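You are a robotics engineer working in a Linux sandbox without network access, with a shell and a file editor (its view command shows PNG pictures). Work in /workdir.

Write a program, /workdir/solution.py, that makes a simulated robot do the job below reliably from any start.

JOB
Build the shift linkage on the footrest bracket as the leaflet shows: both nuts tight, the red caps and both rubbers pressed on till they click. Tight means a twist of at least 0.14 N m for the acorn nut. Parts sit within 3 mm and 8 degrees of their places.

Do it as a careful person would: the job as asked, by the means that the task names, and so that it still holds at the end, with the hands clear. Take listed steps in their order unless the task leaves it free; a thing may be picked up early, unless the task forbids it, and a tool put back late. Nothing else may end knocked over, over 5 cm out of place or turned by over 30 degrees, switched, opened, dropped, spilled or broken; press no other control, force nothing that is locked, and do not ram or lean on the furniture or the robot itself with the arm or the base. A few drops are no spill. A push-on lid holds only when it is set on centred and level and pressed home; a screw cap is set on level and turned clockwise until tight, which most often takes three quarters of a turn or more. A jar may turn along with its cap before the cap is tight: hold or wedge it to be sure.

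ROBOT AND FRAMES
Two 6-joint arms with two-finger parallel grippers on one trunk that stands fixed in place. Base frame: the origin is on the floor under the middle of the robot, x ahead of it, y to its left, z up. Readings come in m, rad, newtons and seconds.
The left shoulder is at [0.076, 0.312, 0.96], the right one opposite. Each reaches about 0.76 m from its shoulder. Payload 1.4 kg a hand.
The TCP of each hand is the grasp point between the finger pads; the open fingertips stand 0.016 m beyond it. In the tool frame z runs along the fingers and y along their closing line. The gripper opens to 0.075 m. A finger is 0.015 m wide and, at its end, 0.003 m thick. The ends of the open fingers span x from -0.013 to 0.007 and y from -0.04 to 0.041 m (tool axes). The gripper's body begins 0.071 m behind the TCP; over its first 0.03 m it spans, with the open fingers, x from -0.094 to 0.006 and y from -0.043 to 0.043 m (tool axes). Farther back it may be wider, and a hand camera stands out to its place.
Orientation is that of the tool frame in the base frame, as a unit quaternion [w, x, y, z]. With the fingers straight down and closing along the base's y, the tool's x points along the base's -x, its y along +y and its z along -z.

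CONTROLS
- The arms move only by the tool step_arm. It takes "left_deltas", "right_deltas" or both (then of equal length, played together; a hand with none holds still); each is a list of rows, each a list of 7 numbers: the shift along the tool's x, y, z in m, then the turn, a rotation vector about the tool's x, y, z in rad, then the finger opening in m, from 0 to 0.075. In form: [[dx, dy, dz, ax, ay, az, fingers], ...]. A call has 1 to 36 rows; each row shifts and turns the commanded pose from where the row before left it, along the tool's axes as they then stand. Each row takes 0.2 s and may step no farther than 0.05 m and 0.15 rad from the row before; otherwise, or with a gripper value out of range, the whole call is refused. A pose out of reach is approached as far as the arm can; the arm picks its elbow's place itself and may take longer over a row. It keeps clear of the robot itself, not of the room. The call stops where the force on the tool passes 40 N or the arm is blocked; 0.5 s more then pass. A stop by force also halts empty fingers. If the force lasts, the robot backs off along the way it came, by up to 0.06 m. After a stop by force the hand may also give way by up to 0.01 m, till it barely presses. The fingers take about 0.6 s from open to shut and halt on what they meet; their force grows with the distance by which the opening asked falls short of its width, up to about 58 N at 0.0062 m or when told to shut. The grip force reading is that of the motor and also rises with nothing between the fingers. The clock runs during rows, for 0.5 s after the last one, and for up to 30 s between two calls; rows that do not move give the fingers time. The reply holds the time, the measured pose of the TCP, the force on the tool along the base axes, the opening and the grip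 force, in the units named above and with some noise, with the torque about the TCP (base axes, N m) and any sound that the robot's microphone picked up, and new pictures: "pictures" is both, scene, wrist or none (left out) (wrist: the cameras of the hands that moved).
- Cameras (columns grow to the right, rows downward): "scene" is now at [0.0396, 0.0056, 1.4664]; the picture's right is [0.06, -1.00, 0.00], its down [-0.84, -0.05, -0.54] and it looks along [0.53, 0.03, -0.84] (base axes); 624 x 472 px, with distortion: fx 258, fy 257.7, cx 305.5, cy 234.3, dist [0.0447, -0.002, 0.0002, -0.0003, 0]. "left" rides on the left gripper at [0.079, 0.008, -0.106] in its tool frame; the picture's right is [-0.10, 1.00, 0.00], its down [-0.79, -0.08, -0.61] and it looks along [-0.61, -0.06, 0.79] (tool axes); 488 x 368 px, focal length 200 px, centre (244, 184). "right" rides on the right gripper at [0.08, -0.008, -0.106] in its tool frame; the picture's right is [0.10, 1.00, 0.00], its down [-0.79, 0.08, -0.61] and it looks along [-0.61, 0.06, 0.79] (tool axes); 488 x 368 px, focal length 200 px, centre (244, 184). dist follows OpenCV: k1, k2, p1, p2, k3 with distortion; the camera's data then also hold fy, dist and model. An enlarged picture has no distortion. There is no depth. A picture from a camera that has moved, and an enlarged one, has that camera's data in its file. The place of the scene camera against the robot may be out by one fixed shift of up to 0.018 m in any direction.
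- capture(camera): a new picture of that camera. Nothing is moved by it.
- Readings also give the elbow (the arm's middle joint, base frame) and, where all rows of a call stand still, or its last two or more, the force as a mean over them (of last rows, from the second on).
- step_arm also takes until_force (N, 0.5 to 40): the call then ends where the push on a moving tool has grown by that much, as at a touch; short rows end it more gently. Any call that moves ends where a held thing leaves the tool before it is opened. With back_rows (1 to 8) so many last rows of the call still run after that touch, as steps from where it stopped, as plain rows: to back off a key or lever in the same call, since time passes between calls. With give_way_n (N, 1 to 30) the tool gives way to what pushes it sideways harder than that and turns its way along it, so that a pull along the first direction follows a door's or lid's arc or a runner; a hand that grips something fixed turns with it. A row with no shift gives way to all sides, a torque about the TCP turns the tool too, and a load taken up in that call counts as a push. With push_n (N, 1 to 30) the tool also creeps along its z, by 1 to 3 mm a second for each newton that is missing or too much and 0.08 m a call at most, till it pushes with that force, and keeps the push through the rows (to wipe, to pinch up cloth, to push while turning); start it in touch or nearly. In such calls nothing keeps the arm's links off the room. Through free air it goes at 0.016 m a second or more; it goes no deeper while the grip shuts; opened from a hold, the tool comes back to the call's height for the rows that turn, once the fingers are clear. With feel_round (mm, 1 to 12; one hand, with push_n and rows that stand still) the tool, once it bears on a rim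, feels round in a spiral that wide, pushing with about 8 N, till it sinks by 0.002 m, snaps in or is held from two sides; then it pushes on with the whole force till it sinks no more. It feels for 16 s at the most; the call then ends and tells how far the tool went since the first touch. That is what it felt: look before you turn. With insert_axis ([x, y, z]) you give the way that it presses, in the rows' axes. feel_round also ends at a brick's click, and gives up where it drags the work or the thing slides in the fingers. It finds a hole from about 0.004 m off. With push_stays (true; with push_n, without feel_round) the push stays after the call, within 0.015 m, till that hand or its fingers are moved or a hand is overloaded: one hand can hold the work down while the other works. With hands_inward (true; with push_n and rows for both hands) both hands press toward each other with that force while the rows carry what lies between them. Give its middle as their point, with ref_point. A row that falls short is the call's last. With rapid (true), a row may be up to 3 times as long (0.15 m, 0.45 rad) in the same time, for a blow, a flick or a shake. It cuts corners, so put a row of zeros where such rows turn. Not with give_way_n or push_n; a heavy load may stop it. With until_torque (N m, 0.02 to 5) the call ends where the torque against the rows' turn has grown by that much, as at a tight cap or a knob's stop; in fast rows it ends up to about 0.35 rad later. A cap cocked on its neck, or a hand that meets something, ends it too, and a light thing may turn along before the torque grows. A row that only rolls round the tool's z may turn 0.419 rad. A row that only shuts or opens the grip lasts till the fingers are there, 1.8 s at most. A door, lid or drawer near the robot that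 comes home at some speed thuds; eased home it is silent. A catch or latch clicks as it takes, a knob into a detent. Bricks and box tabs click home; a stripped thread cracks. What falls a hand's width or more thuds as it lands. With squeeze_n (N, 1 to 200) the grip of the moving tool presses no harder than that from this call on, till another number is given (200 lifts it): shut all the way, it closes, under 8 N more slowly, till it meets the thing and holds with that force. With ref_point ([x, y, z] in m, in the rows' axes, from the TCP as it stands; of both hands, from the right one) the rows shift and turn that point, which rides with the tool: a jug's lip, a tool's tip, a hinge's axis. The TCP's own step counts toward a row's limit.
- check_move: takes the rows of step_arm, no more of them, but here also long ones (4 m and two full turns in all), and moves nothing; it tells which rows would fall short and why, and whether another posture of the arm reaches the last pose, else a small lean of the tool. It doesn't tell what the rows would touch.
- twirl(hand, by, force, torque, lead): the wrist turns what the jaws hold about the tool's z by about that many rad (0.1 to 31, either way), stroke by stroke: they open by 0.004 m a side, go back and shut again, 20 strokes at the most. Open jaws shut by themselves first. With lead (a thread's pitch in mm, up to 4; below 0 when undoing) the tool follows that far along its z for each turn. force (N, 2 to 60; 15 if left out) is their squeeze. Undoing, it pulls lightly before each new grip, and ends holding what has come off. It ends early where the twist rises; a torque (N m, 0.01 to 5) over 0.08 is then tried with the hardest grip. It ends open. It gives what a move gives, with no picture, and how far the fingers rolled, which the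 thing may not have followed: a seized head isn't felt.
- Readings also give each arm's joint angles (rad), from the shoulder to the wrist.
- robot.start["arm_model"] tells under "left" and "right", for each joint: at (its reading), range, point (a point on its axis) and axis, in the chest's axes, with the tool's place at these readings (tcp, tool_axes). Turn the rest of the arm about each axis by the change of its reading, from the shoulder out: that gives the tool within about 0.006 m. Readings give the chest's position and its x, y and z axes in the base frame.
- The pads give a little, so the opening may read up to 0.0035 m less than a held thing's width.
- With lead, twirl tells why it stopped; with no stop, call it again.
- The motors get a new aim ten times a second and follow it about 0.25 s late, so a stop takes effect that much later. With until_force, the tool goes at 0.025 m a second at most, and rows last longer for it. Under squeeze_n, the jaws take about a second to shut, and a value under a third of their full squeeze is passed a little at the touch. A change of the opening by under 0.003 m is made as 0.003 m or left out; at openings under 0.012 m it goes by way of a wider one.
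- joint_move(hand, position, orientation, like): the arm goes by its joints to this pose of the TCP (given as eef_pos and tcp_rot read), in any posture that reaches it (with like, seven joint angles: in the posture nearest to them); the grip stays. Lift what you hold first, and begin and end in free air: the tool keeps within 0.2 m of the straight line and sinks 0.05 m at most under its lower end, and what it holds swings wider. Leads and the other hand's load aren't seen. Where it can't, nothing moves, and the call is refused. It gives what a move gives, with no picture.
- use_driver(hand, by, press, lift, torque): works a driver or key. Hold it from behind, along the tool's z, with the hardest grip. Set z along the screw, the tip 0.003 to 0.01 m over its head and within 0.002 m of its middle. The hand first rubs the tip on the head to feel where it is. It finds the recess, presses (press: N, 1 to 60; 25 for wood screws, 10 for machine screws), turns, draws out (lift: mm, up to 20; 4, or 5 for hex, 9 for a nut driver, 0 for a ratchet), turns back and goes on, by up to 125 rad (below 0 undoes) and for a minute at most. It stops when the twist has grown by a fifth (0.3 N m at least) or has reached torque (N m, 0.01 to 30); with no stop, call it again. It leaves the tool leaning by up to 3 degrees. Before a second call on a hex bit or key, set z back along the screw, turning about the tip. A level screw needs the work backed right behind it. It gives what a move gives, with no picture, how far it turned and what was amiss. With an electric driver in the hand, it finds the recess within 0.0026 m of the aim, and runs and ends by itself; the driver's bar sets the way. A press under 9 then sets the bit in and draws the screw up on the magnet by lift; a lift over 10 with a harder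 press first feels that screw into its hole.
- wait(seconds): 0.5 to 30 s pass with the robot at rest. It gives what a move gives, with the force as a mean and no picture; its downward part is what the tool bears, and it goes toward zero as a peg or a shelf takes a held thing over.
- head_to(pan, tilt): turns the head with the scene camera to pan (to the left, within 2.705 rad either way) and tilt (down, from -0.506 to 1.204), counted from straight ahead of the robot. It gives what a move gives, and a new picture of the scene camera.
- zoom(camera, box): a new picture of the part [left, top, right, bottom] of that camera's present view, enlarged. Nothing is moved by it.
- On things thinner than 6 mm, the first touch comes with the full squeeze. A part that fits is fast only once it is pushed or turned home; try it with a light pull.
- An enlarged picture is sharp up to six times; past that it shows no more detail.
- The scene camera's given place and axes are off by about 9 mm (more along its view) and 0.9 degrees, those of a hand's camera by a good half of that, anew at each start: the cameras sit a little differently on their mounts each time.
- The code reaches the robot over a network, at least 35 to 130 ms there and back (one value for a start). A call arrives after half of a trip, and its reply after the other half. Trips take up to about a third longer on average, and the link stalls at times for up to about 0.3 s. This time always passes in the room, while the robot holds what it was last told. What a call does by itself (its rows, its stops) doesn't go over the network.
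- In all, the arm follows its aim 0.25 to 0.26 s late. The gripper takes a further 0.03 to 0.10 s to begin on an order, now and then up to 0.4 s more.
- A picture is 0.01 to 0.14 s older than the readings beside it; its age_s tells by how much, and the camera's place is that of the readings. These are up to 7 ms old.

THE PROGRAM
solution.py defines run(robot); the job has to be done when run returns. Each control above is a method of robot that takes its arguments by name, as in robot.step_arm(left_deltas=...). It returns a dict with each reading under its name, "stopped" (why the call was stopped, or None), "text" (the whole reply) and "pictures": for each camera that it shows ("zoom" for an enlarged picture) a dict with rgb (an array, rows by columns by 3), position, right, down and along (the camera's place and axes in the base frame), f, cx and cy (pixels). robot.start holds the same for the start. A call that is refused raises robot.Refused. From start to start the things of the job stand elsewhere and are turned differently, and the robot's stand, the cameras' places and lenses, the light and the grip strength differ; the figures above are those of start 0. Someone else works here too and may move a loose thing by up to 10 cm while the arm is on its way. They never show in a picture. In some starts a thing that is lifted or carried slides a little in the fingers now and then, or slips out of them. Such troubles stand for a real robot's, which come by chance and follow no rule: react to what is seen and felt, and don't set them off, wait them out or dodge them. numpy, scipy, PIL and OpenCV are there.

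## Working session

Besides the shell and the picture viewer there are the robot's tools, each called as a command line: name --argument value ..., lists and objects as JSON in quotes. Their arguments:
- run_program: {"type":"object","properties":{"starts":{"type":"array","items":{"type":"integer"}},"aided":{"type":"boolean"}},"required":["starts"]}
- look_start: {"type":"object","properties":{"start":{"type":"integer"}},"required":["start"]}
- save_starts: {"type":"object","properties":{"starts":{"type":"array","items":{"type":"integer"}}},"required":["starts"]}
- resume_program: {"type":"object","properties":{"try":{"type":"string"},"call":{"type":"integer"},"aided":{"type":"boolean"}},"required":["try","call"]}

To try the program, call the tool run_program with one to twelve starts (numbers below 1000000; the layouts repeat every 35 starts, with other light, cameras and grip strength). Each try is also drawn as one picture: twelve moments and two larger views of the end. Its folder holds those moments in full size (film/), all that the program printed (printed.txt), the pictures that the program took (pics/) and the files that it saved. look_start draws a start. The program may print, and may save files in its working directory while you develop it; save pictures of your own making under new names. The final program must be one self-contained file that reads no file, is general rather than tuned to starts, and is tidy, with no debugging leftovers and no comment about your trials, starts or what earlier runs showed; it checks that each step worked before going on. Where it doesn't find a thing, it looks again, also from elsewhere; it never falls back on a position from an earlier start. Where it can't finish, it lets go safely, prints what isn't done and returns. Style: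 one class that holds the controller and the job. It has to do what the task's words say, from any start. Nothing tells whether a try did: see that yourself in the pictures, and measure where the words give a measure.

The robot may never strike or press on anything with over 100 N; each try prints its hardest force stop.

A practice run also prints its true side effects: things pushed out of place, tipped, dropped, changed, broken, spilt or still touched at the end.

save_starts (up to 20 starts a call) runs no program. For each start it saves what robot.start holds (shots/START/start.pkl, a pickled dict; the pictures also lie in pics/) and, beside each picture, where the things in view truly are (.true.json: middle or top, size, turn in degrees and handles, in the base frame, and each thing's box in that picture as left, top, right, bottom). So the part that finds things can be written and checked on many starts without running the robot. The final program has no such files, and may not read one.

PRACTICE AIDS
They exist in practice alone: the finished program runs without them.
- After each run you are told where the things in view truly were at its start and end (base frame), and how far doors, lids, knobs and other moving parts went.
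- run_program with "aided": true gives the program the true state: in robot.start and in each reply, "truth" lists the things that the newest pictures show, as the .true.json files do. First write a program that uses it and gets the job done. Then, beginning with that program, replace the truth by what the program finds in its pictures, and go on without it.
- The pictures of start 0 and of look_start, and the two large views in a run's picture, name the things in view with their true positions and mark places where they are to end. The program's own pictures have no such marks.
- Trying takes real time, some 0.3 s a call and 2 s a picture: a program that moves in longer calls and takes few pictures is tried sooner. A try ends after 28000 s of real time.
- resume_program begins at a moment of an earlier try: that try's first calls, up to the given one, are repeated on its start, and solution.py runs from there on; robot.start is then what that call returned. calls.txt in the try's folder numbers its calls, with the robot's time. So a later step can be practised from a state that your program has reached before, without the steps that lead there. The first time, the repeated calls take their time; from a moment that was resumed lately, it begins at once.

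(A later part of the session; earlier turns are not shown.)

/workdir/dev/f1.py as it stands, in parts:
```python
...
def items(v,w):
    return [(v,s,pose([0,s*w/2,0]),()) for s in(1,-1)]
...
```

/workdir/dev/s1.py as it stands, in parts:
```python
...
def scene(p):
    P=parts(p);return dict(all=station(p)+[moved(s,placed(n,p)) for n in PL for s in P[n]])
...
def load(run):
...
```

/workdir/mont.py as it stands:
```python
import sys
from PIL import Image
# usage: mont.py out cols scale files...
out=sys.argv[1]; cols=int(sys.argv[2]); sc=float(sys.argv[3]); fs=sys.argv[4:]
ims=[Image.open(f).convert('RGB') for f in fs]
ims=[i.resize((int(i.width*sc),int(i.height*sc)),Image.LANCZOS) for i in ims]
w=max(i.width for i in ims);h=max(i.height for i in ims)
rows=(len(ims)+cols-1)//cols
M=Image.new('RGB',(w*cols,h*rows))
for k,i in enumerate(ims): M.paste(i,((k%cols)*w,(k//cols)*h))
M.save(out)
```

View /workdir/start0/pics/000_scene.png

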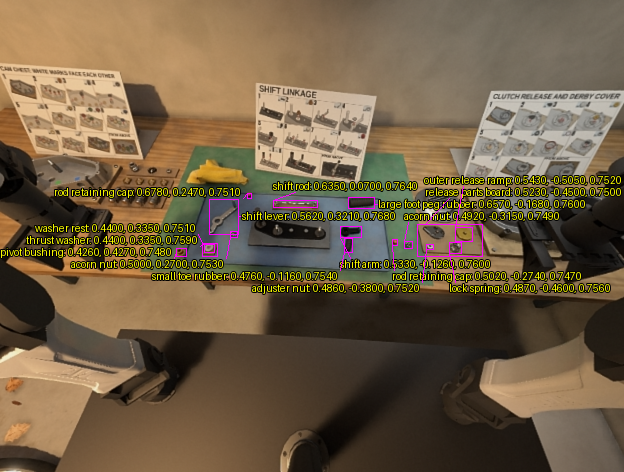

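View /workdir/tmp/a.png

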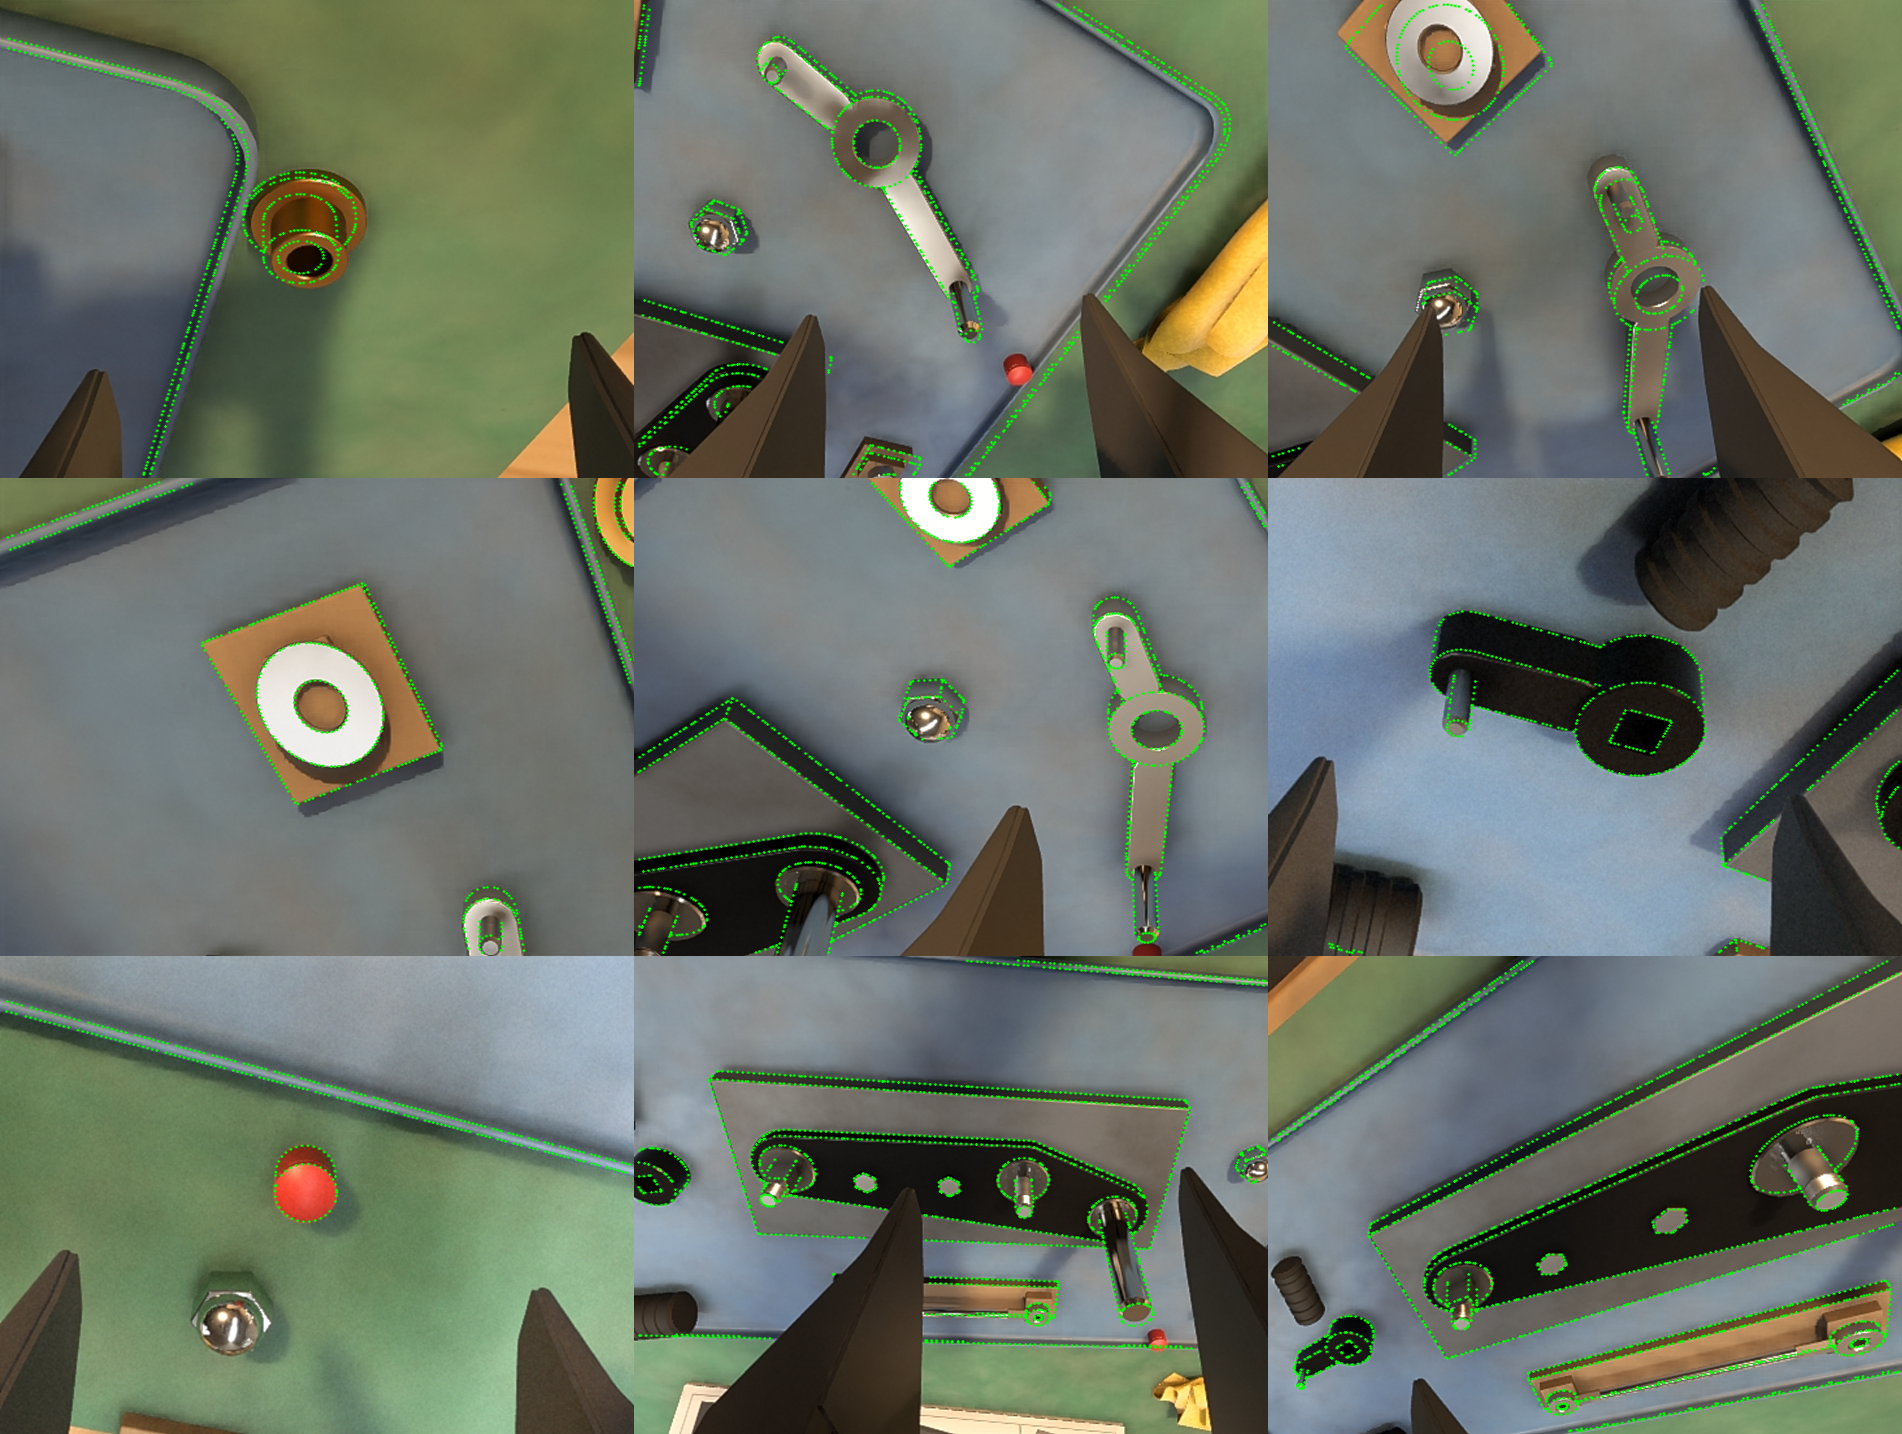

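```bash
cd /workdir && ls runs/002_start0 runs/002_start0/pics | head -60; cat runs/002_start0/printed.txt | head -30; cat shots/0/pics/*scene.true.json | head -c 5000; python3 -c "
import pickle
p,o=pickle.load(open('tmp/scene.pkl','rb'));print({k:round(float(v),2) for k,v in p.items()})
s=pickle.load(open('shots/0/start.pkl','rb'));print(s['arm_model']);print(s['text'][:3000])"
```

```text
runs/002_start0:
calls.txt
film
film.png
pics
printed.txt
solution.py

runs/002_start0/pics:
000_left.json
000_left.png
000_right.json
000_right.png
000_scene.json
000_scene.png
001_zoom.json
001_zoom.png
002_zoom.json
002_zoom.png
003_zoom.json
003_zoom.png
004_zoom.json
004_zoom.png
005_zoom.json
005_zoom.png
006_zoom.json
006_zoom.png
007_zoom.json
007_zoom.png
008_zoom.json
008_zoom.png
009_zoom.json
009_zoom.png
{'stopped': None, 'text': 'time_s: 0.0\nleft_eef_pos: [0.2563, 0.4718, 0.9935]\nleft_tcp_rot: [0.003, -0.003, 1.0, 0.006]\nleft_ft_force: [-0.6, -0.2, 0.0]\nleft_torque: [-0.02, -0.03, 0.01]\nleft_width: 0.0751\nleft_grip_force: 0.0\nleft_joint angles: [-0.618, 0.079, 0.0, 1.689, 1.361, 1.576, -0.613]\nleft_elbow: [0.0929, 0.323, 1.223]\nright_eef_pos: [0.2687, -0.4536, 1.0141]\nright_tcp_rot: [0.002, 0.002, 1.0, -0.01]\nright_ft_force: [0.4, 0.0, -0.1]\nright_torque: [-0.01, 0.01, 0.02]\nright_width: 0.0751\nright_grip_force: 0.0\nright_joint angles: [-0.539, 0.086, 0.0, 1.6, 1.443, 1.585, -0.536]\nright_elbow: [0.097, -0.322, 1.2231]\nchest position: [0.0001, 0.0002, 0.9601]\nchest axes: [[1.0, -0.0002, 0.0], [0.0002, 1.0, 0.0], [0.0, 0.0, 1.0]]\nhead pan, tilt: [0.065, 1.005]', 'time_s': 0.0, 'left_eef_pos': [0.2563, 0.4718, 0.9935], 'left_tcp_rot': [0.003, -0.003, 1.0, 0.006], 'left_ft_force': [-0.6, -0.2, 0.0], 'left_torque': [-0.02, -0.03, 0.01], 'left_width': 0.0751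, 'left_grip_force': 0.0, 'left_joint angles': [-0.618, 0.079, 0.0, 1.689, 1.361, 1.576, -0.613], 'left_elbow': [0.0929, 0.323, 1.223], 'right_eef_pos': [0.2687, -0.4536, 1.0141], 'right_tcp_rot': [0.002, 0.002, 1.0, -0.01], 'right_ft_force': [0.4, 0.0, -0.1], 'right_torque': [-0.01, 0.01, 0.02], 'right_width': 0.0751, 'right_grip_force': 0.0, 'right_joint angles': [-0.539, 0.086, 0.0, 1.6, 1.443, 1.585, -0.536], 'right_elbow': [0.097, -0.322, 1.2231], 'chest position': [0.0001, 0.0002, 0.9601], 'chest axes': [[1.0, -0.0002, 0.0], [0.0002, 1.0, 0.0], [0.0, 0.0, 1.0]], 'head pan, tilt': [0.065, 1.005], 'truth': [{'name': 'pivot bushing', 'centre': [0.426, 0.427, 0.748], 'size': [0.028, 0.027, 0.016], 'yaw': 52.0, 'tilt': 0, 'foot_top_z': [0.74, 0.756]}, {'name': 'shift lever', 'centre': [0.562, 0.321, 0.768], 'size': [0.056, 0.136, 0.048], 'yaw': -105.0, 'tilt': 0, 'foot_top_z': [0.744, 0.792]}, {'name': 'thrust washer', 'centre': [0.44, 0.335, 0.759], 'size': [0.028, 0.027, 0.003], 'yaw': -90.0, 'tilt': 0, 'foot_top_z': [0.758, 0.761]}, {'name': 'shift arm', 'centre': [0.533, -0.126, 0.76], 'size': [0.032, 0.069, 0.033], 'yaw': 9.0, 'tilt': 0, 'foot_top_z': [0.744, 0.777]}, {'name': 'shift rod', 'centre': [0.635, 0.07, 0.764], 'size': [0.158, 0.017, 0.008], 'yaw': -90.0, 'tilt': 0, 'foot_top_z': [0.76, 0.768]}, {'name': 'acorn nut', 'centre': [0.5, 0.27, 0.753], 'size': [0.019, 0.022, 0.019], 'yaw': -90.0, 'tilt': 0, 'foot_top_z': [0.744, 0.763]}, {'name': 'acorn nut', 'centre': [0.492, -0.315, 0.749], 'size': [0.019, 0.022, 0.019], 'yaw': 164.0, 'tilt': 0, 'foot_top_z': [0.74, 0.759]}, {'name': 'rod retaining cap', 'centre': [0.678, 0.247, 0.751], 'size': [0.015, 0.015, 0.014], 'yaw': 144.0, 'tilt': 0, 'foot_top_z': [0.744, 0.758]}, {'name': 'rod retaining cap', 'centre':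 [0.502, -0.274, 0.747], 'size': [0.015, 0.015, 0.014], 'yaw': 4.0, 'tilt': 0, 'foot_top_z': [0.74, 0.755]}, {'name': 'small toe rubber', 'centre': [0.476, -0.116, 0.754], 'size': [0.022, 0.021, 0.043], 'yaw': -101.0, 'tilt': 90, 'foot_top_z': [0.744, 0.765]}, {'name': 'large foot peg rubber', 'centre': [0.657, -0.168, 0.76], 'size': [0.034, 0.032, 0.087], 'yaw': -170.0, 'tilt': 90, 'foot_top_z': [0.744, 0.776]}, {'name': 'lock spring', 'centre': [0.487, -0.46, 0.756], 'size': [0.032, 0.03, 0.017], 'yaw': -90.0, 'tilt': 0, 'foot_top_z': [0.748, 0.765]}, {'name': 'washer rest', 'centre': [0.44, 0.335, 0.751], 'size': [0.04, 0.04, 0.014], 'yaw': -90.0, 'tilt': 0, 'foot_top_z': [0.744, 0.758]}, {'name': 'adjuster nut', 'centre': [0.486, -0.38, 0.752], 'size': [0.017, 0.02, 0.009], 'yaw': -90.0, 'tilt': 0, 'foot_top_z': [0.748, 0.757]}, {'name': 'release parts board', 'centre': [0.523, -0.45, 0.75], 'size': [0.18, 0.11, 0.02], 'yaw': -90.0, 'tilt': 0, 'foot_top_z': [0.74, 0.76]}, {'name': 'outer release ramp', 'centre': [0.543, -0.505, 0.752], 'size': [0.05, 0.05, 0.008], 'yaw': -90.0, 'tilt': 0, 'foot_top_z': [0.748, 0.756]}], 'arm_model': {'left': {'at': [-0.61785, 0.07802, 0.0, 1.68965, 1.36171, 1.57638, -0.61313], 'range': [[-2.58309, 3.01942], [-1.53589, 2.05949], [0.0, 0.0], [0.03491, 3.05433], [-1.53589, 1.53589], [0.03491, 3.10669], [-2.05949, 2.05949]], 'point': [[0.06, 0.3, -0.0409], [0.0763, 0.3116, 0.0], [0.0763, 0.3116, 0.0], [0.0931, 0.3235, 0.2632], [0.2985, 0.4695, 0.2741], [0.3314, 0.4929, 0.2006], [0.2995, 0.4704, 0.1648]], 'axis': [[0.0, 0.0, -1.0], [-0.5793, 0.8151, 0.0], [0.0, 0.0, 0.0], [-0.5793, 0.8151, 0.0], [-0.5793, 0.8151, 0.0], [0.8151, 0.5792, 0.0122], [-0.0067, -0.0116, 0.9999]], 'slides': [False, False, False, False, False, False, False], 'tcp':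 [0.2563, 0.4717, 0.0335], 'tool_axes': [[-1.0, -0.0047, -0.0067], [-0.0048, 0.9999, 0.0116], [0.0067, 0.0116, -0.9999]]}, 'right': {'at': [-0.53878, 0.08604, 0.0, 1.59977, 1.44391, 1.58528, -0.53529], 'range': [[-2.58309, 3.01942], [-1.53589, 2.05949], [0.0, 0.0], [0.03491, 3.05433], [-1.53589, 1.53589], [0.03491, 3.10669], [-2.05949, 2.05949]], 'point': [[0.06, -0.3, -0.0409], [0.0772, -0.3102, 0.0], [0.0772, -0.3102, 0.0], [0.0967, -0.3219, 0.263], [0.3115, -0.4503, 0.2945], [0.3461, -0.471, 0.221], [0.3123, -0.4514, 0.1852]], 'axis': [[0.0, 0.0, 1.0], [0.5131, 0.8583, 0.0], [0.0, 0.0, 0.0], [0.5131, 0.8583, 0.0], [0.5131, 0.8583, 0.0], [-0.8583, 0.513, -0.0118], [0.0027, -0.0185, -0.9998]], 'slides': [False, False, False, False, False, False, False], 'tcp': [0.2687, -0.4537, 0.0541], 'tool_axes': [[-1.0, 0.0036, -0.0027], [0.0036, 0.9998, -0.0185], [0.0027, -0.0185, -0.9998]]}}}
['Refused', 'start']
{'position': array([0.0396, 0.0056, 1.4664]), 'right': array([ 0.0646, -0.9979,  0.    ]), 'down': array([-0.8429, -0.0545, -0.5353]), 'along': array([ 0.5342,  0.0346, -0.8446]), 'f': 1077.2, 'cx': 272.6, 'cy': 655.4, 'age_s': 0.044} (471, 624, 3) 4.18 times; it has an f, cx and cy of its own
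{'position': array([0.0396, 0.0056, 1.4664]), 'right': array([ 0.0646, -0.9979,  0.    ]), 'down': array([-0.8429, -0.0546, -0.5353]), 'along': array([ 0.5342,  0.0346, -0.8446]), 'f': 2267.4, 'cx': 490.5, 'cy': 1337.2, 'age_s': 0.044} (471, 624, 3) 8.79 times; it has an f, cx and cy of its own
{'position': array([0.0396, 0.0056, 1.4664]), 'right': array([ 0.0646, -0.9979,  0.    ]), 'down': array([-0.8429, -0.0546, -0.5353]), 'along': array([ 0.5342,  0.0346, -0.8446]), 'f': 2264.1, 'cx': -31.4, 'cy': 1335.3, 'age_s': 0.044} (471, 624, 3) 8.78 times; it has an f, cx and cy of its own
{'position': array([0.0396, 0.0056, 1.4664]), 'right': array([ 0.0646, -0.9979,  0.    ]), 'down': array([-0.8429, -0.0545, -0.5353]), 'along': array([ 0.5342,  0.0346, -0.8446]), 'f': 2046.6, 'cx': 473.7, 'cy': 861.1, 'age_s': 0.045} (471, 624, 3) 7.93 times; it has an f, cx and cy of its own
{'position': array([0.0396, 0.0056, 1.4664]), 'right': array([ 0.0646, -0.9979,  0.    ]), 'down': array([-0.8429, -0.0545, -0.5353]), 'along': array([ 0.5342,  0.0346, -0.8446]), 'f': 2041.3, 'cx': 0.9, 'cy': 859.4, 'age_s': 0.035} (471, 624, 3) 7.91 times; it has an f, cx and cy of its own
{'position': array([0.0396, 0.0056, 1.4664]), 'right': array([ 0.0646, -0.9979,  0.    ]), 'down': array([-0.8429, -0.0545, -0.5353]), 'along': array([ 0.5342,  0.0346, -0.8446]), 'f': 650.8, 'cx': 337.4, 'cy': 258.7, 'age_s': 0.035} (471, 624, 3) 2.52 times; it has an f, cx and cy of its own
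{'position': array([0.0396, 0.0056, 1.4664]), 'right': array([ 0.0646, -0.9979,  0.    ]), 'down': array([-0.8429, -0.0545, -0.5353]), 'along': array([ 0.5342,  0.0346, -0.8446]), 'f': 1552.3, 'cx': 392.5, 'cy': 237.4, 'age_s': 0.036} (471, 624, 3) 6.02 times; it has an f, cx and cy of its own
{'position': array([0.0396, 0.0056, 1.4664]), 'right': array([ 0.0646, -0.9979,  0.    ]), 'down': array([-0.8429, -0.0545, -0.5353]), 'along': array([ 0.5342,  0.0346, -0.8446]), 'f': 1560.2, 'cx': 811.4, 'cy': 297.7, 'age_s': 0.036} (471, 624, 3) 6.05 times; it has an f, cx and cy of its own
{'position': array([0.0396, 0.0056, 1.4664]), 'right': array([ 0.0646, -0.9979,  0.    ]), 'down': array([-0.8429, -0.0545, -0.5353]), 'along': array([ 0.5342,  0.0346, -0.8446]), 'f': 1560.2, 'cx': -116.8, 'cy': 297.7, 'age_s': 0.026} (471, 624, 3) 6.05 times; it has an f, cx and cy of its own
{"time_s": 0.0, "things": [{"name": "pivot bushing", "centre": [0.426, 0.427, 0.748], "size": [0.028, 0.027, 0.016], "yaw": 52.0, "tilt": 0, "foot_top_z": [0.74, 0.756], "box": [176, 248, 186, 256]}, {"name": "shift lever", "centre": [0.562, 0.321, 0.768], "size": [0.056, 0.136, 0.048], "yaw": -105.0, "tilt": 0, "foot_top_z": [0.744, 0.792], "box": [209, 199, 238, 234]}, {"name": "thrust washer", "centre": [0.44, 0.335, 0.759], "size": [0.028, 0.027, 0.003], "yaw": -90.0, "tilt": 0, "foot_top_z": [0.758, 0.761], "box": [204, 244, 214, 252]}, {"name": "shift arm", "centre": [0.533, -0.126, 0.76], "size": [0.032, 0.069, 0.033], "yaw": 9.0, "tilt": 0, "foot_top_z": [0.744, 0.777], "box": [340, 226, 361, 237]}, {"name": "shift rod", "centre": [0.635, 0.07, 0.764], "size": [0.158, 0.017, 0.008], "yaw": -90.0, "tilt": 0, "foot_top_z": [0.76, 0.768], "box": [273, 200, 317, 207]}, {"name": "acorn nut", "centre":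 [0.5, 0.27, 0.753], "size": [0.019, 0.022, 0.019], "yaw": -90.0, "tilt": 0, "foot_top_z": [0.744, 0.763], "box": [230, 231, 237, 237]}, {"name": "acorn nut", "centre": [0.492, -0.315, 0.749], "size": [0.019, 0.022, 0.019], "yaw": 164.0, "tilt": 0, "foot_top_z": [0.74, 0.759], "box": [404, 241, 412, 248]}, {"name": "rod retaining cap", "centre": [0.678, 0.247, 0.751], "size": [0.015, 0.015, 0.014], "yaw": 144.0, "tilt": 0, "foot_top_z": [0.744, 0.758], "box": [247, 193, 251, 198]}, {"name": "rod retaining cap", "centre": [0.502, -0.274, 0.747], "size": [0.015, 0.015, 0.014], "yaw": 4.0, "tilt": 0, "foot_top_z": [0.74, 0.755], "box": [392, 239, 397, 245]}, {"name": "small toe rubber", "centre": [0.476, -0.116, 0.754], "size": [0.022, 0.021, 0.043], "yaw": -101.0, "tilt": 90, "foot_top_z": [0.744, 0.765], "box": [344, 238, 352, 252]}, {"name": "large foot peg rubber", "centre": [0.657, -0.168, 0.76], "size": [0.034, 0.032, 0.087], "yaw": -170.0, "tilt": 90, "foot_top_z": [0.744, 0.776], "box": [348, 197, 374, 208]}, {"name": "lock spring", "centre": [0.487, -0.46, 0.756], "size": [0.032, 0.03, 0.017], "yaw": -90.0, "tilt": 0, "foot_top_z": [0.748, 0.765], "box": [449, 242, 461, 253]}, {"name": "washer rest", "centre": [0.44, 0.335, 0.751], "size": [0.04, 0.04, 0.014], "yaw": -90.0, "tilt": 0, "foot_top_z": [0.744, 0.758], "box": [202, 243, 217, 256]}, {"name": "adjuster nut", "centre": [0.486, -0.38, 0.752], "size": [0.017, 0.02, 0.009], "yaw": -90.0, "tilt": 0, "foot_top_z": [0.748, 0.757], "box": [426, 244, 433, 249]}, {"name": "release parts board", "centre": [0.523, -0.45, 0.75], "size": [0.18, 0.11, 0.02], "yaw": -90.0, "tilt": 0, "foot_top_z": [0.74, 0.76], "box": [417, 224, 482, 256]}, {"name": "outer release ramp", "centre": [0.543, -0.505, 0.752], "size": [0.05, 0.05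, 0.008], "yaw": -90.0, "tilt": 0, "foot_top_z": [0.748, 0.756], "box": [455, 227, 472, 241]}]}{'pa': 109.44, 'pb': 268.62, 'zp': 11.22, 'zb': 18.44, 'rw': 15.75, 'zw': 20.0, 'rb': 6.97, 'zbo': 23.96, 'rs': 5.03, 'zs': 50.41, 'rst': 4.03, 'zst': 52.67, 'sq': 12.04, 'zq': 39.25, 'zs2': 52.29, 'rg': 8.73, 'zg': 104.62, 'zgt': 103.08, 'rgt': 6.96, 're': 21.13, 're2': 23.28, 'kx': -27.7, 'ky': 44.39, 'rrx': 118.63, 'rry': -10.34, 'rra': 34.84, 'rrb': 169.63, 'zr': 6.49, 'wx': -75.22, 'wy': 254.46, 'wa': 39.48, 'wz': 5.86, 'tx': 24.03, 'ta': 297.39, 'tb': 656.52, 'tr': 19.45, 'tw': 2.05, 'tz': 4.86, 'tzb': -4.0, 'mx0': -165.0, 'mx1': 290.0, 'my0': -420.0, 'my1': 420.0, 'b1x': 0.02, 'b1y': -4.95, 'b2y': -54.89, 'bu_rf': 13.62, 'bu_hf': 1.85, 'bu_rs': 8.77, 'bu_h': 13.59, 'bu_ri': 5.34, 'wa_r': 13.74, 'wa_ri': 5.81, 'wa_h': 0.16, 'le_r': 17.84, 'le_ri': 9.32, 'le_h': 10.16, 'le_w': 7.46, 'le_w2': 7.47, 'le_L': 44.69, 'le_L2': 81.16, 'le_a': -21.96, 'le_rp': 3.01, 'le_hp': 25.61, 'le_rt': 4.93, 'le_ht': 45.84, 'le_hb': 9.51, 'ar_r': 15.83, 'ar_h': 16.41, 'ar_w': 8.24, 'ar_L': 43.98, 'ar_hb': 13.48, 'ar_rp': 2.54, 'ar_hp': 30.16, 'ar_sq': 11.83, 'nu_r': 10.97, 'nu_h': 9.62, 'nu_rd': 7.49, 'nu_z': 10.18, 'ca_r': 7.43, 'ca_h': 11.35, 'ca_ht': 14.3, 'to_r': 11.0, 'to_h': 42.0, 'to_ht': 43.0, 'pe_r': 17.0, 'pe_h': 85.0, 'pe_ht': 87.0, 'ro_r': 9.03, 'ro_ri': 3.02, 'ro_h': 6.64, 'ro_w': -0.0, 'ro_L': 69.82, 'bushing_X': -0.1, 'bushing_Y': -1.41, 'bushing_Z': 0.0, 'bushing_A': 0.0, 'lever_X': -1.64, 'lever_Y': -1.91, 'lever_Z': 0.0, 'lever_A': 0.08, 'washer_X': -0.07, 'washer_Y': -0.73, 'washer_Z': 0.57, 'washer_A': 0.0, 'arm_X': -1.16, 'arm_Y': -0.13, 'arm_Z': 0.0, 'arm_A': 0.25, 'rod_X': -0.2, 'rod_Y': 0.0, 'rod_Z': -1.53, 'rod_A': 0.0, 'nut_X': -0.51, 'nut_Y': 0.23, 'nut_Z': 0.0, 'nut_A':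 -0.02, 'cap_X': -2.0, 'cap_Y': 2.47, 'cap_Z': 0.0, 'cap_A': 0.0}
{'left': {'at': [-0.61785, 0.07802, 0.0, 1.68965, 1.36171, 1.57638, -0.61313], 'range': [[-2.58309, 3.01942], [-1.53589, 2.05949], [0.0, 0.0], [0.03491, 3.05433], [-1.53589, 1.53589], [0.03491, 3.10669], [-2.05949, 2.05949]], 'point': [[0.06, 0.3, -0.0409], [0.0763, 0.3116, 0.0], [0.0763, 0.3116, 0.0], [0.0931, 0.3235, 0.2632], [0.2985, 0.4695, 0.2741], [0.3314, 0.4929, 0.2006], [0.2995, 0.4704, 0.1648]], 'axis': [[0.0, 0.0, -1.0], [-0.5793, 0.8151, 0.0], [0.0, 0.0, 0.0], [-0.5793, 0.8151, 0.0], [-0.5793, 0.8151, 0.0], [0.8151, 0.5792, 0.0122], [-0.0067, -0.0116, 0.9999]], 'slides': [False, False, False, False, False, False, False], 'tcp': [0.2563, 0.4717, 0.0335], 'tool_axes': [[-1.0, -0.0047, -0.0067], [-0.0048, 0.9999, 0.0116], [0.0067, 0.0116, -0.9999]]}, 'right': {'at': [-0.53878, 0.08604, 0.0, 1.59977, 1.44391, 1.58528, -0.53529], 'range': [[-2.58309, 3.01942], [-1.53589, 2.05949], [0.0, 0.0], [0.03491, 3.05433], [-1.53589, 1.53589], [0.03491, 3.10669], [-2.05949, 2.05949]], 'point': [[0.06, -0.3, -0.0409], [0.0772, -0.3102, 0.0], [0.0772, -0.3102, 0.0], [0.0967, -0.3219, 0.263], [0.3115, -0.4503, 0.2945], [0.3461, -0.471, 0.221], [0.3123, -0.4514, 0.1852]], 'axis': [[0.0, 0.0, 1.0], [0.5131, 0.8583, 0.0], [0.0, 0.0, 0.0], [0.5131, 0.8583, 0.0], [0.5131, 0.8583, 0.0], [-0.8583, 0.513, -0.0118], [0.0027, -0.0185, -0.9998]], 'slides': [False, False, False, False, False, False, False], 'tcp': [0.2687, -0.4537, 0.0541], 'tool_axes': [[-1.0, 0.0036, -0.0027], [0.0036, 0.9998, -0.0185], [0.0027, -0.0185, -0.9998]]}}
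time_s: 0.0
left_eef_pos: [0.2563, 0.4718, 0.9935]
left_tcp_rot: [0.003, -0.003, 1.0, 0.006]
left_ft_force: [-0.6, -0.2, 0.0]
left_torque: [-0.02, -0.03, 0.01]
left_width: 0.0751
left_grip_force: 0.0
left_joint angles: [-0.618, 0.079, 0.0, 1.689, 1.361, 1.576, -0.613]
left_elbow: [0.0929, 0.323, 1.223]
right_eef_pos: [0.2687, -0.4536, 1.0141]
right_tcp_rot: [0.002, 0.002, 1.0, -0.01]
right_ft_force: [0.4, 0.0, -0.1]
right_torque: [-0.01, 0.01, 0.02]
right_width: 0.0751
right_grip_force: 0.0
right_joint angles: [-0.539, 0.086, 0.0, 1.6, 1.443, 1.585, -0.536]
right_elbow: [0.097, -0.322, 1.2231]
chest position: [0.0001, 0.0002, 0.9601]
chest axes: [[1.0, -0.0002, 0.0], [0.0002, 1.0, 0.0], [0.0, 0.0, 1.0]]
head pan, tilt: [0.065, 1.005]
```

```bash
cd /workdir && python3 mont.py tmp/a.png 2 1.5 runs/002_start0/pics/002_zoom.png runs/002_start0/pics/003_zoom.png runs/002_start0/pics/004_zoom.png runs/002_start0/pics/005_zoom.png && python3 mont.py tmp/b.png 2 1.5 runs/002_start0/pics/006_zoom.png runs/002_start0/pics/007_zoom.png runs/002_start0/pics/008_zoom.png runs/002_start0/pics/009_zoom.png; cat dev/m4.py
```

```text
from m1 import *
from base import Kin
from scipy.optimize import least_squares
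np.set_printoptions(suppress=True,precision=2,linewidth=200)
p,obs=pickle.load(open('../tmp/obs2.pkl','rb'))
log=pickle.load(open('../runs/004_start0/log.pkl','rb'));st=log[0][2]
S=pose([515,80,744])
for h in('left','right'):
    K=Kin(st['arm_model'][h],np.array(st['chest position']))
    O=[o for o in obs if o['h']==h and o['sc']>.6]
    A=[];b=[];D=[]
    for o in O:
        Tt=read_pose(o['r'],h);X=inv(Tt)@o['Tr'];A.append(np.c_[np.eye(3),Tt[:3,:3].T]);b.append(X[:3,3])
        q=np.array(o['r'][h+'_joint angles'])[[0,1,3,4,5,6]];F,J=K.fk(q,True)
        T=o['T'].copy();T[:3,3]/=1.006
        C=S@pose([-.45,0,-1.2])@inv(T)
        D.append((Tt,J,C,q,F,X))
    x,res=np.linalg.lstsq(np.vstack(A),np.concatenate(b))[:2];print(h,'X',x,np.sqrt(res/len(O)/3))
    print('rot X',np.std([np.degrees(rotvec(D[0][5][:3,:3].T@d[5][:3,:3])) for d in D],0))
    print('fk-read',np.std([d[4][:3,3]*1000-d[0][:3,3] for d in D],0),np.mean([d[4][:3,3]*1000-d[0][:3,3] for d in D],0))
    X0=pose(x[:3],D[0][5][:3,:3])
    def res(x,mode):
        r=[]
        for Tt,J,C,q,F,X in D:
            dq=x[:6]+(mode>0)*x[12:18]*J[2]*2
            F2=K.fk(q+dq);d=F2[:3,3]-F[:3,3]
            P=pose(Tt[:3,3]+d*1000+(mode>1)*x[18:21],F2[:3,:3]@F[:3,:3].T@Tt[:3,:3])@X0@pose(x[6:9],rot(x[9:12]))
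            c=[0,0,200]
            r.append(np.r_[apply(P,c)-apply(C,c),np.degrees(rotvec(P[:3,:3]@C[:3,:3].T))*3])
        return np.r_[np.ravel(r),x[:6]/.1,x[6:9]/10,x[9:12]/.02,x[12:18]/.1,x[18:21]/20]
    for mode in range(3):
        s=least_squares(res,np.zeros(21),args=(mode,),x_scale='jac')
        r=s.fun[:6*len(D)].reshape(-1,6)
        print(mode,'rms',r.std(0)/[1,1,1,3,3,3],'dq',np.degrees(s.x[:6]),'mount',s.x[6:9],np.degrees(s.x[9:12]),'sag',np.degrees(s.x[12:18]),s.x[18:])
```

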